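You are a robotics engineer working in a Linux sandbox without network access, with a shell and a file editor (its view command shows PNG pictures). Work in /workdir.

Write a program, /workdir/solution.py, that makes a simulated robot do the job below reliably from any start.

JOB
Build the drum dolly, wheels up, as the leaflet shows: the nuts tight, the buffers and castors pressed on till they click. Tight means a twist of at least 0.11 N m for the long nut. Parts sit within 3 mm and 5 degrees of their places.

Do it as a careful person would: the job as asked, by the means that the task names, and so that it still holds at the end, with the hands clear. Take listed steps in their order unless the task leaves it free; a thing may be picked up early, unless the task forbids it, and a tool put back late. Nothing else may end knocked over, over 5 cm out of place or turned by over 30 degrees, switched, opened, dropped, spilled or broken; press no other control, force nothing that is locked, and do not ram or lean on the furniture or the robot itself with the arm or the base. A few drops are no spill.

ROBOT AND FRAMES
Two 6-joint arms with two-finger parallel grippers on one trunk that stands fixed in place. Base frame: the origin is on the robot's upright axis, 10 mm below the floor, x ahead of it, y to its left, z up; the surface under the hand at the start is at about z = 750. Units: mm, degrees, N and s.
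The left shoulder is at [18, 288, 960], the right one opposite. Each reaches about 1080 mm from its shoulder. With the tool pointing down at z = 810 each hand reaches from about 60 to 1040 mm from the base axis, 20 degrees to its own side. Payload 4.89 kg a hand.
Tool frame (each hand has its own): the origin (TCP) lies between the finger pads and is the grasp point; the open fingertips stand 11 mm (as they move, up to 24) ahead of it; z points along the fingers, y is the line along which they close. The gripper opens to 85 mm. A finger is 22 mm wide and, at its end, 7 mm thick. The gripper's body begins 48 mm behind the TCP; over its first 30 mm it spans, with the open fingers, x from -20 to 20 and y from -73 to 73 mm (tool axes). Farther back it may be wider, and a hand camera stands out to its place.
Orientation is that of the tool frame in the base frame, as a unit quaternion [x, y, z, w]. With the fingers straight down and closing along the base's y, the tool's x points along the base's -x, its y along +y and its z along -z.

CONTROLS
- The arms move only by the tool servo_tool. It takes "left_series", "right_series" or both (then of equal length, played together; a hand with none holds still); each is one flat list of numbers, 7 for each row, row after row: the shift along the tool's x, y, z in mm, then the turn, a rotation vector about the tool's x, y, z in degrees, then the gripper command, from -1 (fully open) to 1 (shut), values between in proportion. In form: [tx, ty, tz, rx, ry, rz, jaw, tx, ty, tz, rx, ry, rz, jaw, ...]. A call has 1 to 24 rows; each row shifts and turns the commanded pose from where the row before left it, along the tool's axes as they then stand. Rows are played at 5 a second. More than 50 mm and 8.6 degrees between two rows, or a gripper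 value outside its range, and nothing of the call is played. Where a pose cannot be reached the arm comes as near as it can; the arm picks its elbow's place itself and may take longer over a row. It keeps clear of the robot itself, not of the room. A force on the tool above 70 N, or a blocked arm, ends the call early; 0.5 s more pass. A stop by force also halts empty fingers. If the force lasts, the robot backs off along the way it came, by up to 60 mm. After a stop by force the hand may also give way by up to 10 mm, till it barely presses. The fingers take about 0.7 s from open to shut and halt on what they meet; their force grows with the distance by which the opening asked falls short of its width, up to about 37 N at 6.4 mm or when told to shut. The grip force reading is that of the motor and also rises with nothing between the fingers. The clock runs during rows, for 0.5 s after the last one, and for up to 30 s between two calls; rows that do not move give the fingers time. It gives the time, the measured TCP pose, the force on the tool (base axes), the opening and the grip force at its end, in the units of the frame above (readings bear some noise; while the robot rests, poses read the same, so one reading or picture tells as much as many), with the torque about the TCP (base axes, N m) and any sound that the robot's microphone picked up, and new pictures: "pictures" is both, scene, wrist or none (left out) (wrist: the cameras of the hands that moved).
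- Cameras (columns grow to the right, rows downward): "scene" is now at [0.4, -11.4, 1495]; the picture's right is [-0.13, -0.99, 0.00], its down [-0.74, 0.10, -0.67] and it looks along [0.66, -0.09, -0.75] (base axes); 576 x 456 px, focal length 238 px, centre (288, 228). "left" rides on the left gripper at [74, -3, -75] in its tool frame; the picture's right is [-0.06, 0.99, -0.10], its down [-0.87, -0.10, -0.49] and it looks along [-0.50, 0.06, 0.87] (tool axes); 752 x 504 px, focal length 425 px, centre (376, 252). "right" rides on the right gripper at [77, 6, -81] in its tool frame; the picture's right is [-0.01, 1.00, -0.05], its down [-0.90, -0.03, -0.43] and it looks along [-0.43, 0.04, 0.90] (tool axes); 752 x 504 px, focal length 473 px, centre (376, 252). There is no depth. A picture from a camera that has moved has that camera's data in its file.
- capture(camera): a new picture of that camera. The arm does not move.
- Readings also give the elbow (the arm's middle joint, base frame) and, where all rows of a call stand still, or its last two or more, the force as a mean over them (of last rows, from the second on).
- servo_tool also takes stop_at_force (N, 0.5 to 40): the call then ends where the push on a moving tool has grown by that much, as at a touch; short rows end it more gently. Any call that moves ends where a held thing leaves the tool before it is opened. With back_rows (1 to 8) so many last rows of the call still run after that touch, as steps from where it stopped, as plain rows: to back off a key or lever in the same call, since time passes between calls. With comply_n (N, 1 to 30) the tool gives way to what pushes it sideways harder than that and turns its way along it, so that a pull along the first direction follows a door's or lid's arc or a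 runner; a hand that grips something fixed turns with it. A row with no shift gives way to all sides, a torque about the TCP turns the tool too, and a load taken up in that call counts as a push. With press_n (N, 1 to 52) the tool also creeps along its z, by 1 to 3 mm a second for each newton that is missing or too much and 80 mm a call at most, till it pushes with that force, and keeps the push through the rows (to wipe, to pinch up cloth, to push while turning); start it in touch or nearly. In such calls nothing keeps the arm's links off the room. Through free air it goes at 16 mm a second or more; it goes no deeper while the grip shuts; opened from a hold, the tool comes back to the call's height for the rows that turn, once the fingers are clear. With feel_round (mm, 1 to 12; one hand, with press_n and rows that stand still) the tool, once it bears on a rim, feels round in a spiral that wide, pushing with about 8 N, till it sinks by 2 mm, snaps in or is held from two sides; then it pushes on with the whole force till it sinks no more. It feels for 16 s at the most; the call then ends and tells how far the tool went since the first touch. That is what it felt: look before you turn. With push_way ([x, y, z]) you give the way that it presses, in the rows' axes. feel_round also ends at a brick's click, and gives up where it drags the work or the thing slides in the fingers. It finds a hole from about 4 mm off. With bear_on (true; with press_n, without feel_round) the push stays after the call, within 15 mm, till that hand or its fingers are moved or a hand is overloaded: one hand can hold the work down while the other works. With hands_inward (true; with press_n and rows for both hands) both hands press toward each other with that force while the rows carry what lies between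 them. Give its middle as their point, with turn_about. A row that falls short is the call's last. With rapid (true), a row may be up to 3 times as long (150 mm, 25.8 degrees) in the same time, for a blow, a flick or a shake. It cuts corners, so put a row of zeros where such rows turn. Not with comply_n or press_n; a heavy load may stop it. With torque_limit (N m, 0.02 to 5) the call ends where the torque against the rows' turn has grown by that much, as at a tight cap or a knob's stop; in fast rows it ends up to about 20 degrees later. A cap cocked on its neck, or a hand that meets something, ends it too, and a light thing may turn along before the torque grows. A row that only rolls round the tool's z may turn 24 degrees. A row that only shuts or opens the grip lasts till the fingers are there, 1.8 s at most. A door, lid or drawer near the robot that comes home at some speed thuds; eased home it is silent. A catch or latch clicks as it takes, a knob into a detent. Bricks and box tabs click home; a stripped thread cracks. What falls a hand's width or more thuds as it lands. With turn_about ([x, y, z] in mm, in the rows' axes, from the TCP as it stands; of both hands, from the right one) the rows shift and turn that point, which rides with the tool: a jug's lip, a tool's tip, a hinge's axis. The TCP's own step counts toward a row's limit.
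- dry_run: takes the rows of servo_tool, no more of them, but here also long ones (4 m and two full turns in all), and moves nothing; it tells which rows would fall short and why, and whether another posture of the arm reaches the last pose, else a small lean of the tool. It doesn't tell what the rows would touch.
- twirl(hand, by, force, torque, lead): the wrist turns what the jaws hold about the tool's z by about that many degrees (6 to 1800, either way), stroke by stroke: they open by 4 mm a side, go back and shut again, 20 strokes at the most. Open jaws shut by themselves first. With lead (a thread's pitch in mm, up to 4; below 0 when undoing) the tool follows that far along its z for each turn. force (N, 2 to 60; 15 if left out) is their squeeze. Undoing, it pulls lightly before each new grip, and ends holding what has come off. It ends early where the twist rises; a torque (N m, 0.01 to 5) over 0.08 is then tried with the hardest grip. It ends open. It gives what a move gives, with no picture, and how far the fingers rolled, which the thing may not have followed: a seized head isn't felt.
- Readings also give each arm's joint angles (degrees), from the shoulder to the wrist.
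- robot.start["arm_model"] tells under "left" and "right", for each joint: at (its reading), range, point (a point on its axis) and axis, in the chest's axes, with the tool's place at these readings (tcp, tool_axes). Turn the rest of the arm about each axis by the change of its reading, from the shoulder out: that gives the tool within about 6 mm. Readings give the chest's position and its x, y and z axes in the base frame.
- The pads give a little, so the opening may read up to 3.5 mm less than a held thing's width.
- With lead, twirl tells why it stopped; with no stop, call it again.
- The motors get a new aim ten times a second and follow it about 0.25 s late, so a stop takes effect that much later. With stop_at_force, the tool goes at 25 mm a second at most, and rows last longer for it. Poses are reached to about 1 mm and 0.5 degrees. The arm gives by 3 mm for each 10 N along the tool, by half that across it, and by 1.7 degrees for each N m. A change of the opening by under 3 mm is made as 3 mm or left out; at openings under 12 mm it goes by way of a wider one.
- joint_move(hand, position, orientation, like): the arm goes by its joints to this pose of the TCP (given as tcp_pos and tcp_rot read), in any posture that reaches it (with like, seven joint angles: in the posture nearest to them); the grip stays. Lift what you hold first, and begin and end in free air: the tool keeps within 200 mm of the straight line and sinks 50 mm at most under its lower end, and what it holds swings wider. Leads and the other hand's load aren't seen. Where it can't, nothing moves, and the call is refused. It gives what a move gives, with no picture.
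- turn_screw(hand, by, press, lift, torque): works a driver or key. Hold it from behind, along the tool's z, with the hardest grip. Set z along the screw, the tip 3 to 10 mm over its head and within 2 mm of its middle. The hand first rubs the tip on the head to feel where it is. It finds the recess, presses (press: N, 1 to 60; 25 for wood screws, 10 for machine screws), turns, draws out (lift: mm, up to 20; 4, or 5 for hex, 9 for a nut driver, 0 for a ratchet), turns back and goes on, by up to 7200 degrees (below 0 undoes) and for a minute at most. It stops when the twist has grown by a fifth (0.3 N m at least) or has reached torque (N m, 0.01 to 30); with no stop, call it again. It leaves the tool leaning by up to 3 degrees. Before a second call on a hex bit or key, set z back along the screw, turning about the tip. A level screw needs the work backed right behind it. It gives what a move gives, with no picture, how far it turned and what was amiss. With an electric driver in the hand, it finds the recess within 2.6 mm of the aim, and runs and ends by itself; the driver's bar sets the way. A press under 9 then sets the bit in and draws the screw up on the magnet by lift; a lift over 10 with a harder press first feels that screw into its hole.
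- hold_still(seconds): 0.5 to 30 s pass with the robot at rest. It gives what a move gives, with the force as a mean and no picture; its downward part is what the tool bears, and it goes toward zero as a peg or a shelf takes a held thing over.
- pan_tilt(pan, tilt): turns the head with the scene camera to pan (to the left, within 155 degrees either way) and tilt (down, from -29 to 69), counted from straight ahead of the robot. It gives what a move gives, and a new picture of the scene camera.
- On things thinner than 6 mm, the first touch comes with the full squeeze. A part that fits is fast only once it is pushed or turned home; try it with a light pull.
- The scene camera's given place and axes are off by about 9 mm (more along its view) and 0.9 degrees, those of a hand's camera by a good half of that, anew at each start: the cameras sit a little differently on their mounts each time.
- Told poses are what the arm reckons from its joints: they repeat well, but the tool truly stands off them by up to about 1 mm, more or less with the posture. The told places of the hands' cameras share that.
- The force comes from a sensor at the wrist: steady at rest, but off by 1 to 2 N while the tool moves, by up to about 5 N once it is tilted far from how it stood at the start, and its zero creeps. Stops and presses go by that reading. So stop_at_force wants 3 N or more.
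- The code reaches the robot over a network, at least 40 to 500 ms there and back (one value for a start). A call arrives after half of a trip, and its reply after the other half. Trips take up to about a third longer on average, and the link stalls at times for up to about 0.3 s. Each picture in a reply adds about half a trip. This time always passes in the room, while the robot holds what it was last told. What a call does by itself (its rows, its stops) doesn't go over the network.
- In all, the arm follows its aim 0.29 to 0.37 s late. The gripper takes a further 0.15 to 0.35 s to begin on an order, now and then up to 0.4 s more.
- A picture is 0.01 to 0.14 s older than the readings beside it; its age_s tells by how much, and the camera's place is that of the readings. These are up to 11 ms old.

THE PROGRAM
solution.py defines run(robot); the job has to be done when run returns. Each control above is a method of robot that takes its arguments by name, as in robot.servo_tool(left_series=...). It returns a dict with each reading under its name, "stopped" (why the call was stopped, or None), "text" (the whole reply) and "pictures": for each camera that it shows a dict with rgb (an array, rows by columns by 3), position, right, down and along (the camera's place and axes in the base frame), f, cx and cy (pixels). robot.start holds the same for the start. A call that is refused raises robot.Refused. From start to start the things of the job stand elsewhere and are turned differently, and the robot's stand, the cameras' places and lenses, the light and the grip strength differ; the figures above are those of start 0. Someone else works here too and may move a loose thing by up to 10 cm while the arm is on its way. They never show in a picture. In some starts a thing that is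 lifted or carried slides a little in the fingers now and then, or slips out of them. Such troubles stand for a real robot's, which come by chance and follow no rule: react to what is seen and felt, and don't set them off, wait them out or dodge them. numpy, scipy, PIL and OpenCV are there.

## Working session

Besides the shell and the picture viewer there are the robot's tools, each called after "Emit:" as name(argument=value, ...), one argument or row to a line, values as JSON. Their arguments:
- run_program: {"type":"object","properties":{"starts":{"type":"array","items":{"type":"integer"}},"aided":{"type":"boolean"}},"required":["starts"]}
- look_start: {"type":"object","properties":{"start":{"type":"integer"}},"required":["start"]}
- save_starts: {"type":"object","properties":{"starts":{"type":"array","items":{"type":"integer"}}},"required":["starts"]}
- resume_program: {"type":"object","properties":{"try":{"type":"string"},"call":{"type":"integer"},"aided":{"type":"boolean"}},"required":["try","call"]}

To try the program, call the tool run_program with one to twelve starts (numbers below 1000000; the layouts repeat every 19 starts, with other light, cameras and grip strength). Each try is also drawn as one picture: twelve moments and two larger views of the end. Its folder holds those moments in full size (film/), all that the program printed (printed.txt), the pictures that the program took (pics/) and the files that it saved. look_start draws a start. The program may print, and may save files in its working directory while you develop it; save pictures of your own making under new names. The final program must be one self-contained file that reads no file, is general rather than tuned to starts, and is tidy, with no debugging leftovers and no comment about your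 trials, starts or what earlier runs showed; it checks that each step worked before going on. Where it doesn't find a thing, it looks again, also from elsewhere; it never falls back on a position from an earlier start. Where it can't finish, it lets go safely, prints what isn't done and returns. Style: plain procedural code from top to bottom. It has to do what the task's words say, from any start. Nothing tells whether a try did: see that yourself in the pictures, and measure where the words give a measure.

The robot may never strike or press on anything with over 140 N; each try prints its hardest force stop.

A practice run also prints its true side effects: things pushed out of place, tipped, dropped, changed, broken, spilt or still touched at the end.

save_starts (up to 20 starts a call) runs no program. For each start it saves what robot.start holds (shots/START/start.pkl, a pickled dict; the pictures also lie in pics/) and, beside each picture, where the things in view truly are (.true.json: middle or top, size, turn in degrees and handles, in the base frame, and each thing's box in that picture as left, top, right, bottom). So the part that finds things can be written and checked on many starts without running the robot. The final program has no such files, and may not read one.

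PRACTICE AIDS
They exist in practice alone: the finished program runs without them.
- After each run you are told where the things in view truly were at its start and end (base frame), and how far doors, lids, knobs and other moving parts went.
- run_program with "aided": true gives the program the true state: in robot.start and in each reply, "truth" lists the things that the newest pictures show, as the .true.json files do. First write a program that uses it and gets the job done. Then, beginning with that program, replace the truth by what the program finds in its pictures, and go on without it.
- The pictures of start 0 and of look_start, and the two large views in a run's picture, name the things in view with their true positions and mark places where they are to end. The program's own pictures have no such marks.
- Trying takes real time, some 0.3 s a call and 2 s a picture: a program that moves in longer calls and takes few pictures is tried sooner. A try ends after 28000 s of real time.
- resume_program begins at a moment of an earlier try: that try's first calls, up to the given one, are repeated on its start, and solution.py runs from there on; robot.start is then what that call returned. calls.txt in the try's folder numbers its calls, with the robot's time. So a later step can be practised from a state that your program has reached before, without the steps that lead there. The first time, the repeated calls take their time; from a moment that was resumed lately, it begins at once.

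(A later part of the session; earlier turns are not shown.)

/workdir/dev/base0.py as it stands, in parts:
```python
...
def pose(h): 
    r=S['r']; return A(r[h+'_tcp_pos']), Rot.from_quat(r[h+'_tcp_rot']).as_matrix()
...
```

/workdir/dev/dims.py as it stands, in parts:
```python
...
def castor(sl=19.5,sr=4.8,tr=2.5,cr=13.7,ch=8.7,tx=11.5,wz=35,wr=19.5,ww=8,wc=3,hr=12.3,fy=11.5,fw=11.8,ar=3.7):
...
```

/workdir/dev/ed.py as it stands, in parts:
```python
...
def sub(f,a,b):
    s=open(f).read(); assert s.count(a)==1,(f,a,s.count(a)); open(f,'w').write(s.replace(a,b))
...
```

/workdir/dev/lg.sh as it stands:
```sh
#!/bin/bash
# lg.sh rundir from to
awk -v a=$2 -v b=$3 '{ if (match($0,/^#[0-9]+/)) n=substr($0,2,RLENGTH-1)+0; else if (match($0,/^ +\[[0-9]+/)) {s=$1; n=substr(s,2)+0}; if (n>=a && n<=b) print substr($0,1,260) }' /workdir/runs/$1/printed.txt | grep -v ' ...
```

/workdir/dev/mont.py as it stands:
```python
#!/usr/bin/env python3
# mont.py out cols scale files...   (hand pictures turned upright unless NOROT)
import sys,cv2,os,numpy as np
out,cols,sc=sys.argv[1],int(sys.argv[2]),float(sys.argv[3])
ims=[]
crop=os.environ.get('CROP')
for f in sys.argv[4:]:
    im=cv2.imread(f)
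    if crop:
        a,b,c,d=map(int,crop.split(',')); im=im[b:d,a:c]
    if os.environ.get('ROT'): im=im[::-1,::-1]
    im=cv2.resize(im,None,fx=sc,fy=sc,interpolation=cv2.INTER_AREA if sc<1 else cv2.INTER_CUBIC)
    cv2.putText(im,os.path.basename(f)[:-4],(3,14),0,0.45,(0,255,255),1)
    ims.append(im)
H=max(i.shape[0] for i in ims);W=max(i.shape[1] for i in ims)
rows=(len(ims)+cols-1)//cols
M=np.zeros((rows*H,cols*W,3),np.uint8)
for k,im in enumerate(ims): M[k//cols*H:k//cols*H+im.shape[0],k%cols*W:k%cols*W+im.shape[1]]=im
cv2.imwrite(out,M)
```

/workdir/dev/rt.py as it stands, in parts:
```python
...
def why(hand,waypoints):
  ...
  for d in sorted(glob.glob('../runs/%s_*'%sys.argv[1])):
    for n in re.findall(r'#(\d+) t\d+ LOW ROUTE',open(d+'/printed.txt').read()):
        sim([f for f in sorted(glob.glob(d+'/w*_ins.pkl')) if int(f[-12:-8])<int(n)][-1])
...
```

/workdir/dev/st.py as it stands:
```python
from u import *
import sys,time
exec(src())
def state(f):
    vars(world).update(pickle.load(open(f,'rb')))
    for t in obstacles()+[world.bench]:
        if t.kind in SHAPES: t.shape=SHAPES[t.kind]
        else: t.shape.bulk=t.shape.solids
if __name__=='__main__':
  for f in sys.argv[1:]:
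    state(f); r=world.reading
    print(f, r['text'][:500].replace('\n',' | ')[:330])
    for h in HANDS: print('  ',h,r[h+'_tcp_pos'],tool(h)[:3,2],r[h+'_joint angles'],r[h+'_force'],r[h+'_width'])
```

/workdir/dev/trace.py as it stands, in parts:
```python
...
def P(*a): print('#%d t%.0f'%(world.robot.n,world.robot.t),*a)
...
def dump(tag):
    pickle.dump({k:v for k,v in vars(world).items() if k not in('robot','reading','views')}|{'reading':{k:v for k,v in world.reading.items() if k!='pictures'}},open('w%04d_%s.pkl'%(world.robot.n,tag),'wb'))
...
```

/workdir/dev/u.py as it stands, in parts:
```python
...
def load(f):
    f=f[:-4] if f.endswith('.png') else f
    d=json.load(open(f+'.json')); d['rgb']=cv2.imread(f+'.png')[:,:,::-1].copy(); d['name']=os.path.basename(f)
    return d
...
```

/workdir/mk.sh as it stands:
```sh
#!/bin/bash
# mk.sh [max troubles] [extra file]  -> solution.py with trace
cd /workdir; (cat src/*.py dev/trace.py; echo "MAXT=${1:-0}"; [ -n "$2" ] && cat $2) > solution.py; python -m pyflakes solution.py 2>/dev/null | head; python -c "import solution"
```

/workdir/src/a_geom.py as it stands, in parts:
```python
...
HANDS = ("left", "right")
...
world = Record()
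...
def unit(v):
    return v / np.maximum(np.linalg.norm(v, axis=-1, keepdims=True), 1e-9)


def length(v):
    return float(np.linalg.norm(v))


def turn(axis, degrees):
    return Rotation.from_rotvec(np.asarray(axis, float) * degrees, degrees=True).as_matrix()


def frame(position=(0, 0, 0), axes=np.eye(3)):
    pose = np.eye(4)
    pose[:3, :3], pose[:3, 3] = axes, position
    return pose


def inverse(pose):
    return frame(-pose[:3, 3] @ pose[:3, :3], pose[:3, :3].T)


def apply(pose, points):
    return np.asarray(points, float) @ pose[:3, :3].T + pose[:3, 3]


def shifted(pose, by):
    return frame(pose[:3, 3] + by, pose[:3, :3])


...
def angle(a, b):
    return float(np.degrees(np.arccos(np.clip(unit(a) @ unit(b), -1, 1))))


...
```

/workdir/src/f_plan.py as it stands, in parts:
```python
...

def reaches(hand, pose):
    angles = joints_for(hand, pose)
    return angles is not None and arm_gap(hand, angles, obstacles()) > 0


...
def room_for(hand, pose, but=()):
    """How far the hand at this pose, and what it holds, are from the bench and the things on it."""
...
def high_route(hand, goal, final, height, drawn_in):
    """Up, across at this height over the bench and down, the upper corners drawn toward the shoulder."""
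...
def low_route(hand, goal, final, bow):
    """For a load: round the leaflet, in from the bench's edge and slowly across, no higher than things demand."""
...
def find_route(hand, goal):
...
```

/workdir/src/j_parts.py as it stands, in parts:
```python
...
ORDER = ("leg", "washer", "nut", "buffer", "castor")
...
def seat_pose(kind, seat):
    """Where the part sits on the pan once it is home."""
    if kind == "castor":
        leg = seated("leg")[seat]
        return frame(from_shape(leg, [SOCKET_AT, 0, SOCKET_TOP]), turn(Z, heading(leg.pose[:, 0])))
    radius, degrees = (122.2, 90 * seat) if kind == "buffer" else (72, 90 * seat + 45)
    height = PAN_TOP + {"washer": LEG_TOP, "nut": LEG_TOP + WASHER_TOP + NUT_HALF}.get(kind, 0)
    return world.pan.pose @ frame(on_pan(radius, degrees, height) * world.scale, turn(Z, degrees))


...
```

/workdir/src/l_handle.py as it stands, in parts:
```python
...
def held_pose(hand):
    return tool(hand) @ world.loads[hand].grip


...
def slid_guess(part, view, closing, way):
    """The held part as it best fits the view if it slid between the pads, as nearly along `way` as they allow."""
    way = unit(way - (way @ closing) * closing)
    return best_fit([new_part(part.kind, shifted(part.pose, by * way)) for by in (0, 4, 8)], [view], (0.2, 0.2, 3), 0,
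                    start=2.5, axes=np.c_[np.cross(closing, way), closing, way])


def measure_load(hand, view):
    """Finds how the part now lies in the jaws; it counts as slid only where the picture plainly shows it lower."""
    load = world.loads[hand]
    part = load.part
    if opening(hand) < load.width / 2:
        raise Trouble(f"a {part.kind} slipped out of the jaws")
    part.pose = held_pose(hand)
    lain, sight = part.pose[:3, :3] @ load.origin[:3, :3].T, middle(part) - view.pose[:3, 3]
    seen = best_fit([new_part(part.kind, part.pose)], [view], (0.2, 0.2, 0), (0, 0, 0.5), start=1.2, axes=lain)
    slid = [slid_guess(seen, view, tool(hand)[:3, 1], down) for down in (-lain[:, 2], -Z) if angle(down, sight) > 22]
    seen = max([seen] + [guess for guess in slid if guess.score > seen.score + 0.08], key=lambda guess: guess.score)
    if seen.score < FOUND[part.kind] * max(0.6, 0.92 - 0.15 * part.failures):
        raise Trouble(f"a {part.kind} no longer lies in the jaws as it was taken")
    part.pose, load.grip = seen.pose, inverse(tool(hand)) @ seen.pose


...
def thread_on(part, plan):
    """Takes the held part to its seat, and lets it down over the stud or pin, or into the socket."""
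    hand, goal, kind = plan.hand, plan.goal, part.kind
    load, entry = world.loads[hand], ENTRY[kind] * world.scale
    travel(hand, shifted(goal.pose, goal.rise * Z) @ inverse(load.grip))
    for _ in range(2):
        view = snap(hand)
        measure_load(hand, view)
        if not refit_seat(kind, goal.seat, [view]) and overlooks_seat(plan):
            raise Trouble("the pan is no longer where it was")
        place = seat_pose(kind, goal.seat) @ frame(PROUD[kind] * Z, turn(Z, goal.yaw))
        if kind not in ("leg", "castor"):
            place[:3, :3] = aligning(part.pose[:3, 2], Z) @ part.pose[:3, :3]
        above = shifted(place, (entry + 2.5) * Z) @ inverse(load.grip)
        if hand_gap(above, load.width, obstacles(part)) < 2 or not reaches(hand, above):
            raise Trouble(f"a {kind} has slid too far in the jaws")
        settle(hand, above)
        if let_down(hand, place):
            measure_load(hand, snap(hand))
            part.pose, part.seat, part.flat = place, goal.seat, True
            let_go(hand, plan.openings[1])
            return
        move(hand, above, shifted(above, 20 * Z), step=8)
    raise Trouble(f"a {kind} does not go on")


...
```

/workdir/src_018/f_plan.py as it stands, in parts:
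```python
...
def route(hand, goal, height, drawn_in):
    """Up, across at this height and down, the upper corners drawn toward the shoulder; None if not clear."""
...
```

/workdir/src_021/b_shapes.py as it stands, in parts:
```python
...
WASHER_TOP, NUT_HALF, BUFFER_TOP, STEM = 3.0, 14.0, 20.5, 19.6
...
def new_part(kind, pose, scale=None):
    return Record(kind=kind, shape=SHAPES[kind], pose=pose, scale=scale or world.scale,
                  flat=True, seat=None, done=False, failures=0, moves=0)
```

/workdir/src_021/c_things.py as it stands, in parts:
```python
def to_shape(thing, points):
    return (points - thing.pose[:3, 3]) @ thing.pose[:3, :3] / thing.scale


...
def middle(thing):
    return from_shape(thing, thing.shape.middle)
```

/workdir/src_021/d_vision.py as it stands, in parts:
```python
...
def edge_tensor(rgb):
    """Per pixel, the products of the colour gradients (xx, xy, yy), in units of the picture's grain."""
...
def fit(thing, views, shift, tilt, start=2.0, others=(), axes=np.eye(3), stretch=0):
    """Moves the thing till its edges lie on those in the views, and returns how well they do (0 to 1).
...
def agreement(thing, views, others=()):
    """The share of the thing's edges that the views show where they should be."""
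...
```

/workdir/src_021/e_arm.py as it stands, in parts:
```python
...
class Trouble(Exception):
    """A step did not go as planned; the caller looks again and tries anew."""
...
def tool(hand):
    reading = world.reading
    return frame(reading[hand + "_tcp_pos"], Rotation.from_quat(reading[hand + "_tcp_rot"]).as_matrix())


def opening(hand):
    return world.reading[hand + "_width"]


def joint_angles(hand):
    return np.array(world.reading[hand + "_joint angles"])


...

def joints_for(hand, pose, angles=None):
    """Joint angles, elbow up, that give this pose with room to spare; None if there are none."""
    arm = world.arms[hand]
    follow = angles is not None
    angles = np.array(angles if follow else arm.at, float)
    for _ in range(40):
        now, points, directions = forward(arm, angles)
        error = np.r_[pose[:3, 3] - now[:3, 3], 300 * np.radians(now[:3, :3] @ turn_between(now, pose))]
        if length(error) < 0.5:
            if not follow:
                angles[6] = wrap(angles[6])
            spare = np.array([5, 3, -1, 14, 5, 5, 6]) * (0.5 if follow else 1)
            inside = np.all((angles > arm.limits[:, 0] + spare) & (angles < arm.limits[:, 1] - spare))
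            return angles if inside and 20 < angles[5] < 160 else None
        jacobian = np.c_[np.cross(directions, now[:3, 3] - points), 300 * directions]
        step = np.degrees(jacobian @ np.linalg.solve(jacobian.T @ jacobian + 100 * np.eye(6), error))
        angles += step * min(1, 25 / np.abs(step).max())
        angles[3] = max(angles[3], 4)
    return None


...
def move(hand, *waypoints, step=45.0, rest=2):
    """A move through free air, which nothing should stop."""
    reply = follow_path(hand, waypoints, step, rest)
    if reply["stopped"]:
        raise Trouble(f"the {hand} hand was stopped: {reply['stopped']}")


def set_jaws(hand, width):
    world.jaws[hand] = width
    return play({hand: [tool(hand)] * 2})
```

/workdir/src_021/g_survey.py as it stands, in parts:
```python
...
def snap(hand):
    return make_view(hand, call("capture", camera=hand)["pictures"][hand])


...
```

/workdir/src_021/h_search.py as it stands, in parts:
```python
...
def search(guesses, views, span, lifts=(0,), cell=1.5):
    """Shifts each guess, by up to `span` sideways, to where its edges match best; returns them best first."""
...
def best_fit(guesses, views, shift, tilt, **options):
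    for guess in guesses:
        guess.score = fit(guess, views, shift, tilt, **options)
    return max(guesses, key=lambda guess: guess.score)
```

```bash
cd /workdir; dev/lg.sh 022_start109 540 860 | grep -v "Traceback\|TypeError\|File \|try: f\|\^\^\|Setback\| stock \|refit True.* pan\|^     " | cut -c1-200 | head -50
```

```text
#542 t1666 seated 0.76 [-0.2 -0.4 -0.5] buffer [592.5 -92.1 773.1] yaw 36.5 tilt 0.0 
#542 t1666 === DONE buffer 2 real 2496
A buffer is on.
#546 t1675    refit True 0.74 0.75 2 buffer [962.8 288.7 744.3] yaw 0.5 tilt 0.0 
#546 t1675 inspect buffer [962.8 288.7 744.3] yaw 0.5 tilt 0.0 
#546 t1675 plan left seat 3 yaw -180 cost 0.9 lean 0 width 43.7 [57.7 57.7] point in tool [ 0.   0.  13.5]
#549 t1683    refit True 0.76 0.76 1 buffer [963.1 289.1 744.3] yaw 0.5 tilt 0.0 
#552 t1689 grip [963.1 288.8 760. ] F[-0.3 -0.2  1.2] w44.5 wanted [963.1 289.1 759.5] 43.7
#553 t1690 !!! TROUBLE there is no clear way for the left hand last fit 0.76 ['mount_one', 'advance', 'thread_on', 'travel', 'go']
#621 t1834    refit True 0.74 0.74 2 buffer [963.4 289.  744.4] yaw 3.4 tilt 0.0 
#621 t1834 inspect buffer [963.4 289.  744.4] yaw 3.4 tilt 0.0 
#621 t1834 plan left seat 3 yaw 90 cost 1.5 lean 0 width 43.7 [57.7 57.7] point in tool [ 0.   0.  13.5]
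#624 t1840    refit True 0.82 0.82 1 buffer [963.2 289.  744.4] yaw 3.3 tilt 0.0 
#627 t1847 grip [963.7 288.7 759.5] F[0.4 0.  1.2] w44.5 wanted [963.2 289.  759.6] 43.7
#628 t1848 !!! TROUBLE there is no clear way for the left hand last fit 0.82 ['mount_one', 'advance', 'thread_on', 'travel', 'go']
#694 t1983    refit True 0.76 0.76 2 buffer [962.8 289.3 744.2] yaw 0.8 tilt 0.0 
#694 t1983 inspect buffer [962.8 289.3 744.2] yaw 0.8 tilt 0.0 
#694 t1983 NUDGE ('left', array([937.4, 314.8, 764.7]), array([ 22.6, -22.6,   0. ]))
#699 t1998 !!! TROUBLE a buffer could not be taken from where it lay last fit 0.76 ['mount_one', 'advance']
#764 t2128    refit True 0.72 0.72 2 buffer [983.2 269.8 744.4] yaw 1.8 tilt 0.0 
#764 t2128 inspect buffer [983.2 269.8 744.4] yaw 1.8 tilt 0.0 
#764 t2128 plan left seat 3 yaw 120 cost 2.8 lean 15 width 43.7 [57.7 57.7] point in tool [-0.   0.  15.5]
#768 t2140    refit True 0.67 0.67 1 buffer [982.9 270.  744.4] yaw 1.8 tilt 0.0 
#771 t2146 grip [979.1 271.8 761.8] F[ 0.2 -0.8  0.7] w43.5 wanted [979.4 271.9 761.1] 43.7
#775 t2157 load w43.5 moved [-0.6  0.1  0.2] turn [ 0. -0.  0.] scores 0.47 0.52 0.52 by  buffer [ 730.5 -197.3  809.2] yaw 37.4 tilt 0.2 
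#778 t2162 settle [ 726.6 -198.   806. ] F[-0.2 -0.1  1.2] w43.5 off [ 0.2  0.7 -0.2] [ 0.2 -0.  -0. ]
#779 t2166 push 7 2.8s {} [ 726.4 -198.9  791.9] F[ 1.  -3.2  3. ] w43.5
#780 t2168 push 7 1.2s {} [ 726.4 -198.9  791.6] F[ 0.  -2.6  7.3] w43.5
#781 t2168 !!! TROUBLE a buffer no longer lies in the jaws as it was taken last fit 0.23 ['mount_one', 'advance', 'thread_on', 'measure_load']
#847 t2301    refit True 0.75 0.76 2 buffer [983.3 270.5 744.5] yaw 1.6 tilt 0.0 
#847 t2301 inspect buffer [983.3 270.5 744.5] yaw 1.6 tilt 0.0 
#847 t2301 plan left seat 3 yaw 150 cost 3.8 lean 15 width 43.7 [57.7 57.7] point in tool [ 4.   0.  13.5]
#851 t2313    refit True 0.67 0.67 1 buffer [983.6 271.1 744.5] yaw 1.5 tilt 0.0 
#854 t2319 grip [984.2 270.8 761.1] F[ 0.3 -0.1  0.5] w44.5 wanted [983.7 270.7 760.4] 43.7
#858 t2330 load w44.5 moved [-0.4  0.1  0.1] turn [ 0. -0.  0.] scores 0.47 0.50 0.50 by  buffer [ 731.5 -197.9  806.4] yaw 67.2 tilt 0.4 
#859 t2332 settle [ 731.2 -198.   805.6] F[ 0.8 -0.5  0.8] w44.5 off [-0.1  0.3  0.3] [ 0.3  0.3 -0.2]
#860 t2336 push 7 2.8s {} [ 731.5 -198.4  790.9] F[0.1 0.2 4.9] w44.5
```

```bash
cd /workdir; dev/lg.sh 022_start103 735 757 | grep -v "Traceback\|TypeError\|File \|try: f\|\^\^" | cut -c1-200 | tail -14; ls runs/022_start103/d07[4-9]*; python dev/mont.py /tmp/m.png 3 0.9 $(ls runs/022_start103/d07[4-9]* | tail -3) runs/022_start109/d0775_load_buffer.jpg runs/022_start109/d086[0-3]_load_buffer.jpg
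```

```text
#736 t2206 push 7 3.6s {} [623.8 -97.  858.7] F[-2.9 -3.   7.9] w41.6
#738 t2212 push 7 3.6s {} [629.2 -94.6 858.5] F[-1.  -3.7  6.3] w41.6
#740 t2218 push 7 3.6s {} [628.1 -92.  858.2] F[-0.1 -4.7  6.1] w41.6
#742 t2224 push 7 3.5s {} [626.3 -90.6 857.6] F[-0.4 -3.7  6.8] w41.6
#744 t2230 push 7 3.5s {} [623.6 -91.2 857.4] F[ 2.5 -2.6  6.2] w41.6
#746 t2236 push 7 3.5s {} [622.5 -91.9 857.4] F[ 3.6 -0.1  5. ] w41.6
#748 t2242 push 7 3.5s {} [620.4 -94.2 858.2] F[4.  1.1 5.6] w41.6
#750 t2248 push 7 3.6s {} [620.8 -96.6 858.2] F[0.9 0.  6.7] w41.6
#752 t2254 push 7 3.5s {} [624.  -98.8 858.2] F[-0.4 -2.1  6.6] w41.6
#754 t2260 push 7 3.6s {} [625.5 -98.4 858.1] F[-2.2 -3.2  7.4] w41.6
#757 t2264 load w41.6 moved [ 0.7 -0.1  0.8] turn [ 0. -0.  0.] scores 0.38 0.47 by  castor [616.5 -81.4 853.6] yaw -134.7 tilt 0.3 
#757 t2264    refit True 0.68 0.68 1 pan [710.5  12.4 771.3] yaw 0.5 tilt 0.0 
#757 t2264    refit True 0.64 0.64 1 leg [651.5 -46.9 781.7] yaw -134.5 tilt 0.0 
runs/022_start103/d0757_load_castor.jpg
runs/022_start103/d0791_load_castor.jpg
```

View /tmp/m.png

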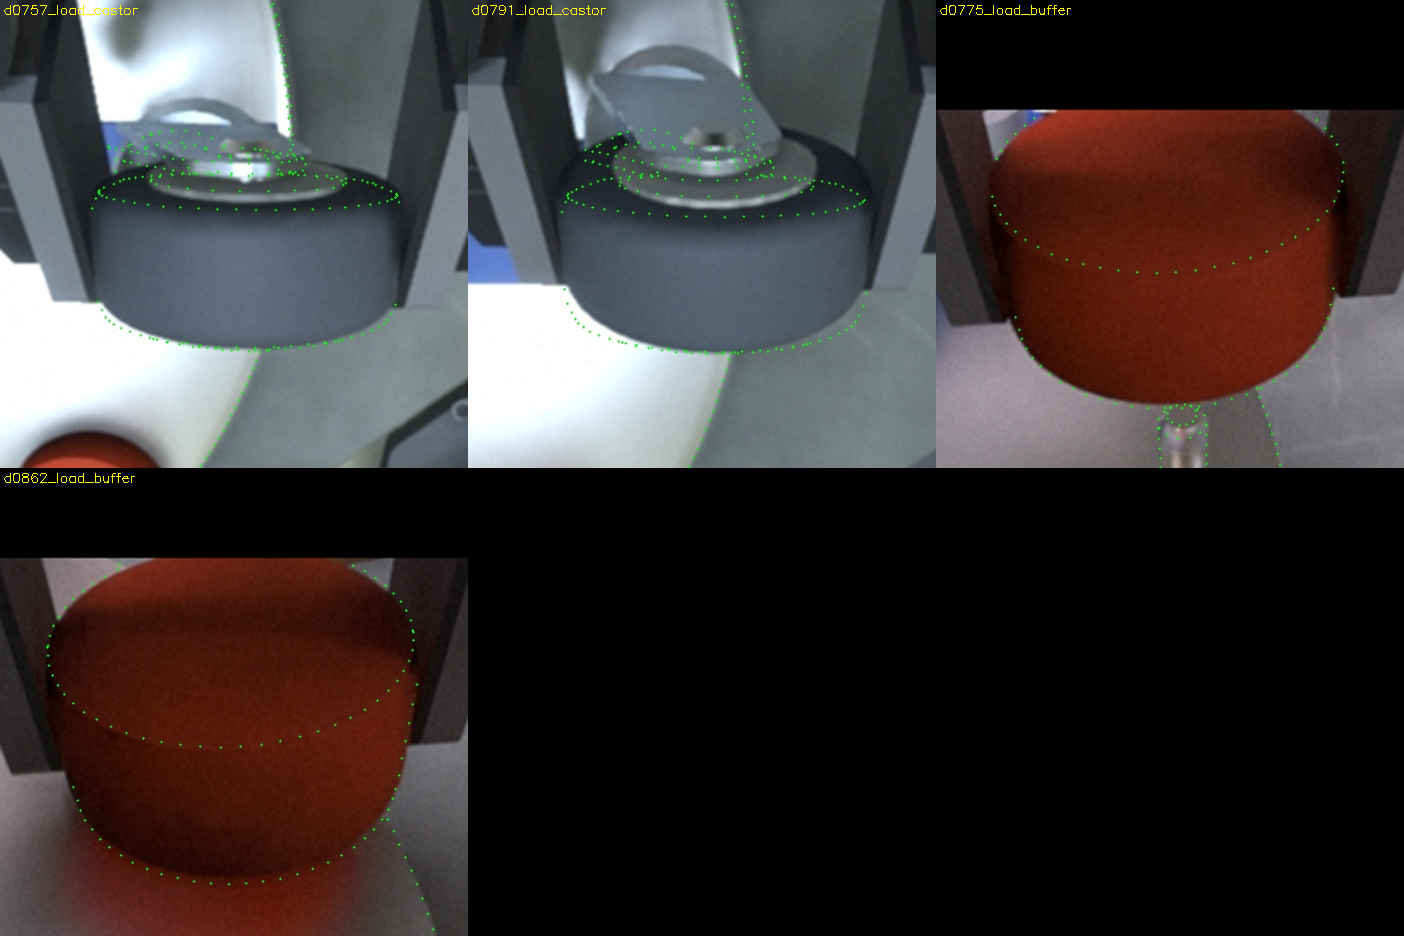

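```bash
cd /workdir; dev/lg.sh 022_start103 700 724 | grep -v "Traceback\|TypeError\|File \|try: f\|\^\^\|refit" | cut -c1-200 | tail -9; cat dev/ml2.py | head -30; ls runs/02[0-2]_*/w*_load.pkl | wc -l; df -h /workdir | tail -1
```

```text
#707 t2130 seated 0.77 [-0.3 -0.2  0.4] buffer [583.4  10.5 779.9] yaw -1.0 tilt 0.0 
#707 t2130 === DONE buffer 2 real 3269
A buffer is on.
#712 t2140 inspect castor [ 659.4 -184.   753.5] yaw -97.5 tilt 94.0 
#712 t2140 plan right seat 2 yaw 0 cost 13.4 lean 45 width 41.6 [55.6 55.6] point in tool [ 4.  -0.  15.8]
#718 t2153 grip [ 634.1 -183.4  765.9] F[-2.1  2.3  3.6] w41.6 wanted [ 633.6 -183.6  766.3] 41.6
#722 t2163 load w41.6 moved [-0.  -0.1  0. ] turn [-0.2  0.  -0.2] scores 0.46 0.47 by  castor [616.8 -83.  854.2] yaw -134.7 tilt 0.1 
#723 t2165 settle [624.8 -94.5 859.4] F[ 1.2 -2.7 -2.7] w41.6 off [-0.1 -0.1  0.1] [-0.  -0.1  0.1]
#724 t2170 push 7 3.7s {} [624.8 -94.6 858.3] F[-0.6 -3.2  6.5] w41.6
from st import *
import re
def level(part,view,jaws,ways,turns,tilt):
    pivot=apply(jaws,16*Z); out=[]
    for way in ways:
        way=unit(way-(way@jaws[:3,1])*jaws[:3,1])
        g=[new_part(part.kind,frame(pivot+by*way,t)@frame(-pivot)@part.pose) for by,t in product((0,4,8),turns)]
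        out.append(best_fit(g,[view],(0.2,0.2,3),tilt,start=2.5,axes=np.c_[np.cross(jaws[:3,1],way),jaws[:3,1],way]))
    return max(out,key=lambda g:g.score)
FOOT={'castor':-STEM*Z,'nut':-NUT_HALF*Z}
R=[]
files=sorted(glob.glob('../runs/%s_*/w*_load.pkl'%sys.argv[1]))
for f in files:
    state(f); v=world.dv; h=v.hand; l=world.loads[h]; p=l.part
    v.tensor=edge_tensor(v.rgb); p.pose=held_pose(h); jaws=tool(h)
    lain=p.pose[:3,:3]@l.origin[:3,:3].T
    s0=best_fit([new_part(p.kind,p.pose)],[v],(0.2,0.2,0),(0,0,0.5),start=1.2,axes=lain)
    ways=[d for d in (-lain[:,2],-Z) if angle(d,middle(p)-v.pose[:3,3])>22]
    if len(ways)==2 and angle(*ways)<10: ways=ways[:1]
    s1=level(s0,v,jaws,ways,[np.eye(3)],0)
    s2=level(s0,v,jaws,ways,[turn(jaws[:3,1],a) for a in (-12,12)]+[turn(lain[:,2],a) for a in (-7,7)],1.5)
    ft=lambda s:(from_shape(s,FOOT.get(p.kind,0*Z))-from_shape(p,FOOT.get(p.kind,0*Z)))
    T=[t for t in world.dt if p.kind in t['name'] and length(middle(p)-t['centre'])<25]
    R.append((f[8:-9],p.kind,[s.score for s in (s0,s1,s2)],[ft(s) for s in (s0,s1,s2)],angle(s2.pose[:3,2],Z),(T[0]['centre']-middle(p),T[0]['tilt']) if T else None))
pickle.dump(R,open('/tmp/ml2_%s.pkl'%sys.argv[1],'wb'))
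1209
/dev/vda        252G   20G   62G  24% /
```

```bash
cd /workdir/dev; export OMP_NUM_THREADS=1 OPENBLAS_NUM_THREADS=1; cat > ml3.py <<'E'
from st import *
import re
R=[]
A=(-24,-16,-10,-5,0,5,10,16,24)
for f in sorted(glob.glob('../runs/%s_*/w*_load.pkl'%sys.argv[1])):
    state(f); v=world.dv; h=v.hand; l=world.loads[h]; p=l.part
    if p.kind not in sys.argv[2].split(',') or opening(h)<5: continue
    v.tensor=edge_tensor(v.rgb); p.pose=held_pose(h); jaws=tool(h)
    pivot=apply(jaws,16*Z)
    sc=[fit(new_part(p.kind,frame(pivot,turn(jaws[:3,1],a))@frame(-pivot)@p.pose),[v],0.3,0,start=1.5) for a in A]
    n=int(f[-13:-9]); log=open(os.path.dirname(f)+'/printed.txt').read()
    i=log.find('\n#%d '%n); seg=log[i:]; seg=seg[:re.search(r'seated|TROUBLE',seg).start()]
    R.append((f[8:-9],p.kind,l.width,np.array(sc),seg.count('push 7'),angle(jaws[:3,2],-Z)))
pickle.dump(R,open('/tmp/ml3_%s.pkl'%sys.argv[1],'wb'))
E
(python ml3.py 021 castor,nut &) ; python ml3.py 022 castor,nut; python ml3.py 020 castor,nut; sleep 5; python - <<'E'
import pickle,numpy as np
np.set_printoptions(precision=2,suppress=True,linewidth=200)
R=sum((pickle.load(open('/tmp/ml3_%s.pkl'%r,'rb')) for r in ('020','021','022')),[])
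for kind in ('castor','nut'):
    Q=[r for r in R if r[1]==kind]; print(kind,len(Q), np.median([r[3] for r in Q],0))
    for r in sorted(Q,key=lambda r:r[3][4]-np.delete(r[3],[3,4,5]).max())[:9]: print(' ',r[0],r[2],r[3],'pushes',r[4],'lean %.0f'%r[5])
    print(' many pushes:')
    for r in Q:
        if r[4]>5: print(' ',r[0],r[2],r[3],'pushes',r[4],'lean %.0f'%r[5])
E
```

```text
castor 244 [0.2  0.27 0.34 0.44 0.59 0.54 0.45 0.32 0.23]
  022_start103/w0791 41.6 [0.26 0.5  0.43 0.31 0.3  0.21 0.13 0.11 0.09] pushes 0 lean 47
  020_start16/w0769 41.3 [0.13 0.19 0.19 0.17 0.19 0.18 0.29 0.4  0.33] pushes 0 lean 49
  021_start16/w0981 41.3 [0.19 0.2  0.24 0.26 0.42 0.57 0.5  0.27 0.16] pushes 6 lean 50
  021_start25/w0732 42.6 [0.11 0.17 0.2  0.31 0.51 0.63 0.56 0.31 0.24] pushes 0 lean 49
  021_start31/w0709 23.5 [0.55 0.62 0.65 0.6  0.61 0.63 0.65 0.66 0.61] pushes 0 lean 21
  021_start31/w0703 23.5 [0.53 0.6  0.63 0.65 0.65 0.68 0.68 0.67 0.65] pushes 2 lean 21
  022_start106/w0587 24.4 [0.55 0.58 0.59 0.59 0.56 0.52 0.49 0.46 0.43] pushes 0 lean 2
  021_start24/w0636 38.7 [0.15 0.21 0.26 0.33 0.44 0.53 0.47 0.33 0.17] pushes 2 lean 50
  022_start107/w0600 40.7 [0.15 0.15 0.24 0.33 0.42 0.51 0.44 0.21 0.21] pushes 0 lean 47
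 many pushes:
  020_start12/w0621 40.8 [0.17 0.27 0.31 0.38 0.58 0.5  0.42 0.3  0.23] pushes 6 lean 49
  020_start12/w0730 40.8 [0.21 0.23 0.26 0.33 0.49 0.5  0.44 0.29 0.24] pushes 7 lean 49
  020_start16/w0675 41.3 [0.31 0.34 0.38 0.46 0.51 0.44 0.38 0.3  0.26] pushes 7 lean 48
  020_start18/w0762 38.0 [0.16 0.2  0.3  0.37 0.62 0.58 0.42 0.25 0.13] pushes 6 lean 49
  020_start6/w0573 42.1 [0.12 0.23 0.29 0.41 0.56 0.58 0.45 0.29 0.22] pushes 6 lean 49
  021_start16/w0981 41.3 [0.19 0.2  0.24 0.26 0.42 0.57 0.5  0.27 0.16] pushes 6 lean 50
  021_start19/w0743 38.7 [0.13 0.18 0.22 0.4  0.53 0.48 0.37 0.32 0.12] pushes 8 lean 49
  021_start20/w0620 23.0 [0.46 0.48 0.48 0.49 0.48 0.45 0.43 0.44 0.41] pushes 10 lean 9
  021_start25/w0720 42.6 [0.14 0.19 0.31 0.37 0.57 0.57 0.48 0.3  0.18] pushes 6 lean 49
  022_start103/w0722 41.6 [0.14 0.17 0.29 0.35 0.48 0.58 0.48 0.28 0.21] pushes 34 lean 49
  022_start103/w0757 41.6 [0.17 0.24 0.39 0.59 0.4  0.37 0.28 0.26 0.12] pushes 18 lean 49
  022_start103/w0935 41.6 [0.29 0.41 0.48 0.57 0.64 0.64 0.54 0.43 0.27] pushes 6 lean 48
nut 241 [0.34 0.48 0.57 0.62 0.75 0.69 0.6  0.48 0.39]
  020_start8/w0438 20.5 [0.15 0.26 0.5  0.57 0.63 0.86 0.84 0.71 0.39] pushes 2 lean 48
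  020_start14/w0282 19.6 [0.18 0.36 0.38 0.45 0.46 0.65 0.61 0.47 0.25] pushes 3 lean 45
  022_start103/w0479 20.4 [0.16 0.38 0.55 0.48 0.58 0.72 0.68 0.41 0.34] pushes 0 lean 45
  022_start104/w0394 21.2 [0.2  0.37 0.39 0.44 0.48 0.47 0.54 0.34 0.23] pushes 0 lean 45
  022_start101/w0318 20.9 [0.31 0.35 0.46 0.56 0.64 0.61 0.68 0.68 0.37] pushes 2 lean 49
  022_start105/w0350 20.5 [0.59 0.7  0.78 0.75 0.76 0.76 0.63 0.57 0.48] pushes 0 lean 60
  021_start25/w0417 20.9 [0.26 0.54 0.61 0.7  0.76 0.78 0.76 0.62 0.34] pushes 2 lean 44
  021_start16/w0454 20.0 [0.36 0.44 0.51 0.55 0.51 0.43 0.44 0.35 0.34] pushes 0 lean 52
  021_start19/w0304 19.2 [0.21 0.38 0.4  0.46 0.53 0.55 0.52 0.52 0.3 ] pushes 0 lean 46
 many pushes:
  022_start101/w0375 20.9 [0.17 0.46 0.51 0.49 0.73 0.73 0.62 0.41 0.3 ] pushes 8 lean 44
```

```bash
cd /workdir/dev; export OMP_NUM_THREADS=1 OPENBLAS_NUM_THREADS=1; cat > ml4.py <<'E'
from st import *
import re
A=np.array((-24,-16,-10,-5,0,5,10,16,24))
R=sum((pickle.load(open('/tmp/ml3_%s.pkl'%r,'rb')) for r in ('021','022')),[])
def peak(s):
    w=np.maximum(s-s.max()+0.15,0)**1.5; return (w@A)/w.sum()
rows=[]
for k,r in enumerate(R):
    if r[1]!='castor' or r[4]==0 or r[2]<35: continue
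    d,w=r[0].split('/'); n=int(w[1:]); state('../runs/'+r[0]+'_load.pkl'); h=world.dv.hand; j=tool(h)
    log=open('../runs/'+d+'/printed.txt').read(); i=log.find('\n#%d '%n); seg=log[i:]; seg=seg[:re.search(r'seated|TROUBLE',seg).start()]
    v=lambda s:np.array(s.split(),float)
    s0=v(re.search(r'settle \[(.*?)\]',seg)[1]); P=[v(x) for x in re.findall(r'push 7 \S+ \{.*?\} \[(.*?)\]',seg)]
    way=unit(np.cross(j[:3,1],-Z))   # where the foot goes for a positive pivot
    e=P[-1]-s0; ins=re.findall(r'inspect castor.*tilt (\S+)',log[:i])[-1]
    rows.append((peak(r[3]),peak(R[k+1][3]),e@way,e[:2]@j[:2,1],len(P),float(ins),r[0]))
for r in sorted(rows):
    if r[4]>3 or abs(r[0]-1.5)>3: print('piv %5.1f after %5.1f  moved along %5.1f across %5.1f pushes %d tilt %.1f %s'%r)
a=np.array([r[:6] for r in rows]); print(len(a),np.percentile(a[:,0],[5,25,50,75,95]),np.percentile(a[:,1],[5,25,50,75,95])); print(np.corrcoef(a.T).round(2))
E
python ml4.py
```

```text
piv  -5.0 after -14.5  moved along  -3.0 across  -3.4 pushes 18 tilt 94.0 022_start103/w0757
piv  -4.0 after  -2.6  moved along   0.2 across   0.5 pushes 3 tilt 95.2 021_start24/w0547
piv  -3.2 after  -0.4  moved along   0.1 across  -0.4 pushes 2 tilt 94.5 022_start100/w0765
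piv  -2.2 after   0.3  moved along   0.5 across   0.3 pushes 2 tilt 94.3 022_start101/w0668
piv  -2.2 after  -0.9  moved along   0.8 across  -0.4 pushes 2 tilt 94.0 022_start100/w0687
piv  -2.1 after   0.0  moved along   0.0 across   0.1 pushes 2 tilt 94.1 021_start28/w0748
piv  -1.7 after  -0.7  moved along   0.5 across  -0.5 pushes 2 tilt 94.2 021_start22/w0792
piv  -1.2 after   0.0  moved along   0.7 across  -0.1 pushes 4 tilt 94.0 021_start32/w0546
piv   0.9 after   0.7  moved along  -0.7 across   0.7 pushes 4 tilt 94.3 021_start32/w0691
piv   1.0 after   5.5  moved along   1.5 across  -2.0 pushes 4 tilt 93.5 022_start107/w0594
piv   1.0 after   0.6  moved along   0.4 across   0.4 pushes 4 tilt 94.0 021_start28/w0710
piv   1.6 after   4.2  moved along   2.9 across   0.9 pushes 8 tilt 94.0 021_start19/w0743
piv   1.7 after   1.8  moved along  -0.4 across   1.8 pushes 5 tilt 94.0 021_start31/w0877
piv   1.8 after   0.8  moved along  -0.4 across  -0.2 pushes 6 tilt 93.2 022_start103/w0935
piv   2.1 after   2.3  moved along  -0.3 across   0.3 pushes 4 tilt 94.3 022_start102/w0595
piv   2.3 after   2.0  moved along   0.2 across  -0.1 pushes 4 tilt 94.2 022_start109/w1043
piv   2.4 after   0.6  moved along  -0.3 across   1.2 pushes 4 tilt 94.0 021_start12/w0788
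piv   2.8 after   2.4  moved along  -0.1 across   0.6 pushes 5 tilt 94.2 022_start108/w0745
piv   3.3 after   5.9  moved along   0.3 across   2.3 pushes 6 tilt 94.0 021_start25/w0720
piv   4.6 after   3.8  moved along   0.4 across  -0.0 pushes 2 tilt 94.6 022_start100/w0726
piv   4.9 after  -5.0  moved along  -4.0 across  -3.0 pushes 34 tilt 94.0 022_start103/w0722
piv   5.1 after   0.0  moved along  -0.7 across  -0.0 pushes 3 tilt 94.0 021_start22/w0828
piv   5.5 after   0.5  moved along  -1.1 across   1.0 pushes 2 tilt 94.0 021_start24/w0636
piv   6.5 after   1.2  moved along  -0.3 across   1.3 pushes 6 tilt 94.0 021_start16/w0981
93 [-2.13  0.11  1.15  2.31  4.42] [-0.9   0.41  1.41  2.3   3.92]
[[ 1.    0.47 -0.02  0.25  0.11 -0.  ]
 [ 0.47  1.    0.64  0.49 -0.51 -0.04]
 [-0.02  0.64  1.    0.36 -0.59  0.04]
 [ 0.25  0.49  0.36  1.   -0.5   0.08]
 [ 0.11 -0.51 -0.59 -0.5   1.   -0.  ]
 [-0.   -0.04  0.04  0.08 -0.    1.  ]]
```

```bash
cd /workdir/dev; python - <<'E'
import pickle,numpy as np
np.set_printoptions(precision=2,suppress=True,linewidth=200)
A=np.array((-24,-16,-10,-5,0,5,10,16,24))
R=sum((pickle.load(open('/tmp/ml3_%s.pkl'%r,'rb')) for r in ('020','021','022')),[])
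for T in (0.05,):
  def est(s):
    w=np.exp(s/T); m=np.average(A,weights=w); sd=np.sqrt(np.average((A-m)**2,weights=w)); return m,sd,m-np.clip(m,-sd,sd)
  for kind in ('castor','nut'):
    for pre in (True,False):
        Q=[(est(r[3]),r) for r in R if r[1]==kind and (r[4]>0)==pre]
        print(T,kind,'before' if pre else 'after',len(Q),'sd',np.percentile([q[0][1] for q in Q],[5,50,95]))
        print('   ',' | '.join('%s %.1f±%.1f p%d'%(r[0].replace('start',''),e[0],e[1],r[4]) for e,r in Q if abs(e[2])>0.3))
E
```

```text
0.05 castor before 147 sd [2.23 3.63 6.87]
    020_14/w0551 4.3±3.0 p2 | 020_14/w0683 3.5±2.6 p2 | 021_16/w0981 5.8±2.6 p6 | 021_19/w0690 3.7±3.4 p3 | 021_22/w0828 5.1±4.1 p3 | 021_24/w0636 5.3±3.4 p2 | 022_103/w0722 4.9±2.7 p34 | 022_103/w0757 -4.8±1.8 p18 | 022_104/w0823 4.6±2.8 p2 | 022_109/w1005 3.2±2.7 p2
0.05 castor after 97 sd [2.21 3.94 6.95]
    020_16/w0769 15.7±6.9 p0 | 021_25/w0732 5.5±2.5 p0 | 022_103/w0791 -14.6±3.4 p0 | 022_103/w1025 4.3±3.3 p0 | 022_107/w0600 5.1±3.5 p0
0.05 nut before 145 sd [1.79 4.44 6.76]
    020_14/w0282 6.3±3.3 p3 | 020_8/w0320 4.5±3.2 p2 | 020_8/w0438 7.4±3.0 p2 | 022_101/w0318 9.3±6.3 p2 | 022_101/w0439 4.7±3.7 p2
0.05 nut after 96 sd [2.3  4.84 7.  ]
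    021_19/w0266 3.7±3.2 p0 | 021_20/w0455 3.0±2.6 p0 | 021_25/w0314 3.5±2.4 p0 | 021_25/w0421 4.7±4.1 p0 | 021_31/w0533 4.7±2.4 p0 | 022_103/w0479 5.7±3.6 p0
```

```bash
cd /workdir/dev; export OMP_NUM_THREADS=1 OPENBLAS_NUM_THREADS=1; python - <<'E'
from ed import *
f='../src/l_handle.py'
sub(f,'''def measure_load(hand, view):''','''def swung_guess(part, view, jaws):
    """The held part, swung about the line between the pads by as much as the view shows beyond doubt."""
    pivot, turns = apply(jaws, 16 * Z), np.arange(-35, 36, 5)

    def swung(by):
        return new_part(part.kind, frame(pivot, turn(jaws[:3, 1], by)) @ frame(-pivot) @ part.pose)

    weights = np.exp([20 * fit(swung(by), [view], 0.3, 0, start=1.5) for by in turns])
    mean = np.average(turns, weights=weights)
    doubt = np.sqrt(np.average((turns - mean) ** 2, weights=weights))
    return swung(mean - np.clip(mean, -doubt, doubt))


def measure_load(hand, view):''')
sub(f,'''    seen = best_fit([new_part(part.kind, part.pose)], [view], (0.2, 0.2, 0), (0, 0, 0.5), start=1.2, axes=lain)
    slid = [slid_guess(seen, view,''','''    seen = swung_guess(part, view, tool(hand)) if part.kind == "castor" else new_part(part.kind, part.pose)
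    seen = best_fit([seen], [view], (0.2, 0.2, 0), (0, 0, 0.5), start=1.2, axes=lain)
    slid = [slid_guess(part, view,''')
sub(f,'''            measure_load(hand, snap(hand))
''','''            if kind == "castor":
                measure_load(hand, snap(hand))
                if angle(part.pose[:3, 2], Z) > 5:
                    raise Trouble("a castor has swung aside in the jaws")
''')
E
cat > ml5.py <<'E'
from st import *
for f in sys.argv[1:]:
    state('../runs/'+f+'_load.pkl'); v=world.dv; h=v.hand; l=world.loads[h]; p=l.part; v.tensor=edge_tensor(v.rgb); p0=held_pose(h); t0=time.time()
    try: measure_load(h,v); print(f,'tilt %.1f'%angle(p.pose[:3,2],Z),'tip',apply(p.pose,-STEM*Z)-apply(p0,-STEM*Z),'score %.2f'%agreement(p,[v]),'%.1fs'%(time.time()-t0))
    except Trouble as e: print(f,e)
E
python ml5.py 022_start103/w0722 022_start103/w0757 022_start103/w0791 020_start16/w0769 020_start12/w0621 020_start12/w0730 021_start16/w0981 021_start25/w0732 021_start31/w0709 022_start106/w0587
cat > rt3.py <<'E'
from rt import *
for f,yaw in (('../runs/022_start109/w0553_trouble.pkl',-180),('../runs/022_start109/w0628_trouble.pkl',90)):
    state(f); hand='left'; l=world.loads[hand]
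    goal=shifted(seat_pose('buffer',3)@frame(axes=turn(Z,yaw)),35*Z)@inverse(l.grip); final=joints_for(hand,goal)
    print(joint_angles(hand),final.round(),to_shape(world.leaflet,tool(hand)[:3,3]),to_shape(world.leaflet,goal[:3,3]),room_for(hand,tool(hand)))
    print([why(hand,low_route(hand,goal,final,b)) for b in (0,30,70,120)])
    print([why(hand,high_route(hand,goal,final,*b)) for b in ((0,0),(120, 0), (170, 0), (120, 60), (170, 120), (230, 200), (320, 300))])
for f in glob.glob('../runs/02[12]*/w*route.pkl'):
    state(f); hand=[h for h in HANDS if world.loads[h]][0]; goal=world.dgoal; final=joints_for(hand,goal)
    print(f,tool(hand)[:3,3],goal[:3,3],joint_angles(hand),final.round(),'\n  ',[why(hand,low_route(hand,goal,final,b)) for b in (0,30,70,120)])
E
python rt3.py
```

```text
022_start103/w0722 tilt 2.0 tip [-1.29  1.38 -0.02] score 0.48 0.4s
022_start103/w0757 tilt 3.0 tip [ 1.8  -1.92  0.05] score 0.51 0.4s
022_start103/w0791 tilt 11.7 tip [ 6.25 -6.07  0.31] score 0.40 0.3s
020_start16/w0769 a castor no longer lies in the jaws as it was taken
020_start12/w0621 tilt 0.2 tip [ 0.47 -1.33 -0.32] score 0.56 0.5s
020_start12/w0730 tilt 0.4 tip [-0.65  1.75 -0.41] score 0.52 0.3s
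021_start16/w0981 tilt 3.1 tip [ 0.7  -2.5   0.01] score 0.55 0.4s
021_start25/w0732 tilt 3.2 tip [ 1.   -2.46 -0.05] score 0.63 0.5s
021_start31/w0709 tilt 0.2 tip [ 0.  0. -0.] score 0.59 0.3s
022_start106/w0587 tilt 0.4 tip [-0.01 -0.22 -0.01] score 0.56 0.4sTraceback (most recent call last):
  File "/workdir/dev/rt3.py", line 5, in <module>
    print(joint_angles(hand),final.round(),to_shape(world.leaflet,tool(hand)[:3,3]),to_shape(world.leaflet,goal[:3,3]),room_for(hand,tool(hand)))
                             ^^^^^^^^^^^
AttributeError: 'NoneType' object has no attribute 'round'
```

```bash
cd /workdir/dev; export OMP_NUM_THREADS=1 OPENBLAS_NUM_THREADS=1; python - <<'E'
from ed import *
f='../src/e_arm.py'
sub(f,'''def joints_for(hand, pose, angles=None):
    """Joint angles, elbow up, that give this pose with room to spare; None if there are none."""''','''def joints_for(hand, pose, angles=None, care=0.5):
    """Joint angles, elbow up, that give this pose, with more room to spare for more `care`; None if there are none."""''')
sub(f,'* (0.5 if follow else 1)','* care')
f='../src/f_plan.py'
sub(f,'''def reaches(hand, pose):
    angles = joints_for(hand, pose)
''','''def reaches(hand, pose, care=1):
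    angles = joints_for(hand, pose, care=care)
''')
sub('../src/l_handle.py','not reaches(hand, above)','not reaches(hand, above, care=0.5)')
E
python rt3.py | cut -c1-420
```

```text
[ -0.1  76.5   0.   19.7  96.2  90.4 -44.7] [34. 75.  0. 15. 90. 90. 86.] [ 84.25 297.84  40.38] [-173.72 -172.21   88.92] 14.51606128627759
['ok', 'ok', 'ok', 'IK 39/44 at [ 731.42 -198.02  862.5 ] after [34. 68.  0. 23. 91. 90. 83.]']
['room 0/20 5.6<15.0 leaflet', 'room 2/23 9.6<15.0 leaflet', 'IK 1/25 at [963.2  288.6  861.27] after [ -0.  75.   0.  16.  91.  90. -45.]', 'room 22/25 12.3<15.0 nut', 'ok', 'ok', 'ok']
[-0.2 77.2  0.  18.3 95.1 90.  48.3] [34. 76.  0. 15. 90. 90. 87.] [ 84.45 297.82  39.98] [-173.59 -172.29   88.32] 5.651609829197362
['ok', 'ok', 'ok', 'IK 39/44 at [ 731.55 -198.09  861.88] after [34. 68.  0. 22. 90. 90. 86.]']
['room 0/14 -3.5<7.8 leaflet', 'IK 1/17 at [963.4  288.6  854.41] after [-0. 76.  0. 15. 90. 90. 48.]', 'IK 1/19 at [963.4  288.6  861.14] after [-0. 76.  0. 14. 90. 90. 48.]', 'room 15/18 12.1<15.0 nut', 'ok', 'ok', 'ok']
../runs/022_start104/w0712_route.pkl [ 787.7 -378.3  775.7] [679.05 195.96 869.34] [-9.4 68.7  0.  34.1 65.4 83.9  9. ] [ 49.  63.   0.  54. 138. 144.  65.] 
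   ['room 4/36 3.5<4.2 wall', 'room 4/39 3.5<4.2 wall', 'room 4/42 3.5<4.2 wall', 'room 5/45 3.5<4.2 wall']
../runs/021_start24/w0670_route.pkl [ 759.7 -355.9  785.2] [736.16  41.3  877.36] [-5.5 72.   0.  27.5 54.4 90.7  0.6] [ 37.  53.   0.  69. 140. 135.  65.] 
   ['room 4/26 8.9<9.6 wall', 'room 4/28 8.9<9.6 wall', 'room 4/30 8.9<9.6 wall', 'room 5/33 8.9<9.6 wall']
../runs/021_start28/w0746_route.pkl [ 789.7 -380.   773.4] [682.3  193.86 872.11] [-9.4 69.3  0.  33.3 65.2 84.1  8.4] [ 49.  63.   0.  54. 138. 144.  65.] 
   ['room 4/37 2.9<3.4 wall', 'room 4/39 2.9<3.4 wall', 'room 4/42 2.9<3.4 wall', 'room 5/45 2.9<3.4 wall']
../runs/022_start100/w0763_route.pkl [ 754.6 -353.8  785.8] [735.32  41.83 872.59] [-5.7 70.2  0.  31.  56.3 89.9  0.6] [ 37.  53.   0.  70. 143. 137.  64.] 
   ['room 4/26 12.7<13.4 wall', 'room 4/28 12.7<13.4 wall', 'room 4/30 12.7<13.4 wall', 'room 5/33 12.7<13.4 wall']
../runs/022_start109/w0986_route.pkl [1006.6 -306.2  776.5] [ 752.06 -313.13  797.56] [  0.6  75.3   0.   26.6 115.3  97.   32. ] [  2.  46.   0.  76. 111. 101. 138.] 
   ['room 3/33 13.7<14.2 leaflet', 'room 3/33 13.7<14.2 leaflet', 'room 3/33 13.7<14.2 leaflet', 'room 3/34 13.7<14.2 leaflet']
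```

```bash
cd /workdir; grep -h "TROUBLE" runs/0{1[4-9],2*}_*/printed.txt | sed 's/.*TROUBLE //; s/last fit.*//; s/stopped in row [0-9]* ([a-z]* hand)//; s/left hand\|right hand/hand/' | cut -c1-70 | sort | uniq -c | sort -rn | head -12
cat > dev/x_drop.py <<'E'

# rehearsal of recoveries: the jaws open part way along one carry of each kind
_go=go; DR=Record(rng=None,count={},at={})
def go(hand,goal):
    load=world.loads[hand]
    if DR.rng is None:
        DR.rng=np.random.default_rng(int(abs(middle(world.pan)).sum()*10)); DR.at={k:DR.rng.integers(1,5) for k in ORDER}
    if load:
        k=load.part.kind; DR.count[k]=DR.count.get(k,0)+1
        path=DR.count[k]==DR.at[k] and find_route(hand,goal)
        if path:
            move(hand,*path[:max(2,int(len(path)*DR.rng.uniform(0.35,1.0)))],rest=0)
            P('DROP',k,held_pose(hand)[:3,3],'r %.0f h %.0f'%(length((held_pose(hand)[:3,3]-middle(world.pan))[:2]),held_pose(hand)[2,3]-world.table))
            set_jaws(hand,opening(hand)+10); set_jaws(hand,0)
            raise Trouble('rehearsed drop')
    _go(hand,goal)
E
./mk.sh 25 dev/x_drop.py
```

```text
     24 the hand was stopped: : the held thing left the tool; the commanded po
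     17 a nut does not sit where it should 
     10 the pan is no longer where it was 
     10 a nut does not go on 
      8 a castor does not sit where it should 
      7 a leg is no longer where it was 
      6 there is no clear way for the hand 
      5 a nut is nowhere to be seen 
      5 a nut is no longer where it was 
      5 a castor is nowhere to be seen 
      4 a buffer is no longer where it was 
      2 the jaws shut to 0 mm instead of 19 mm 
```

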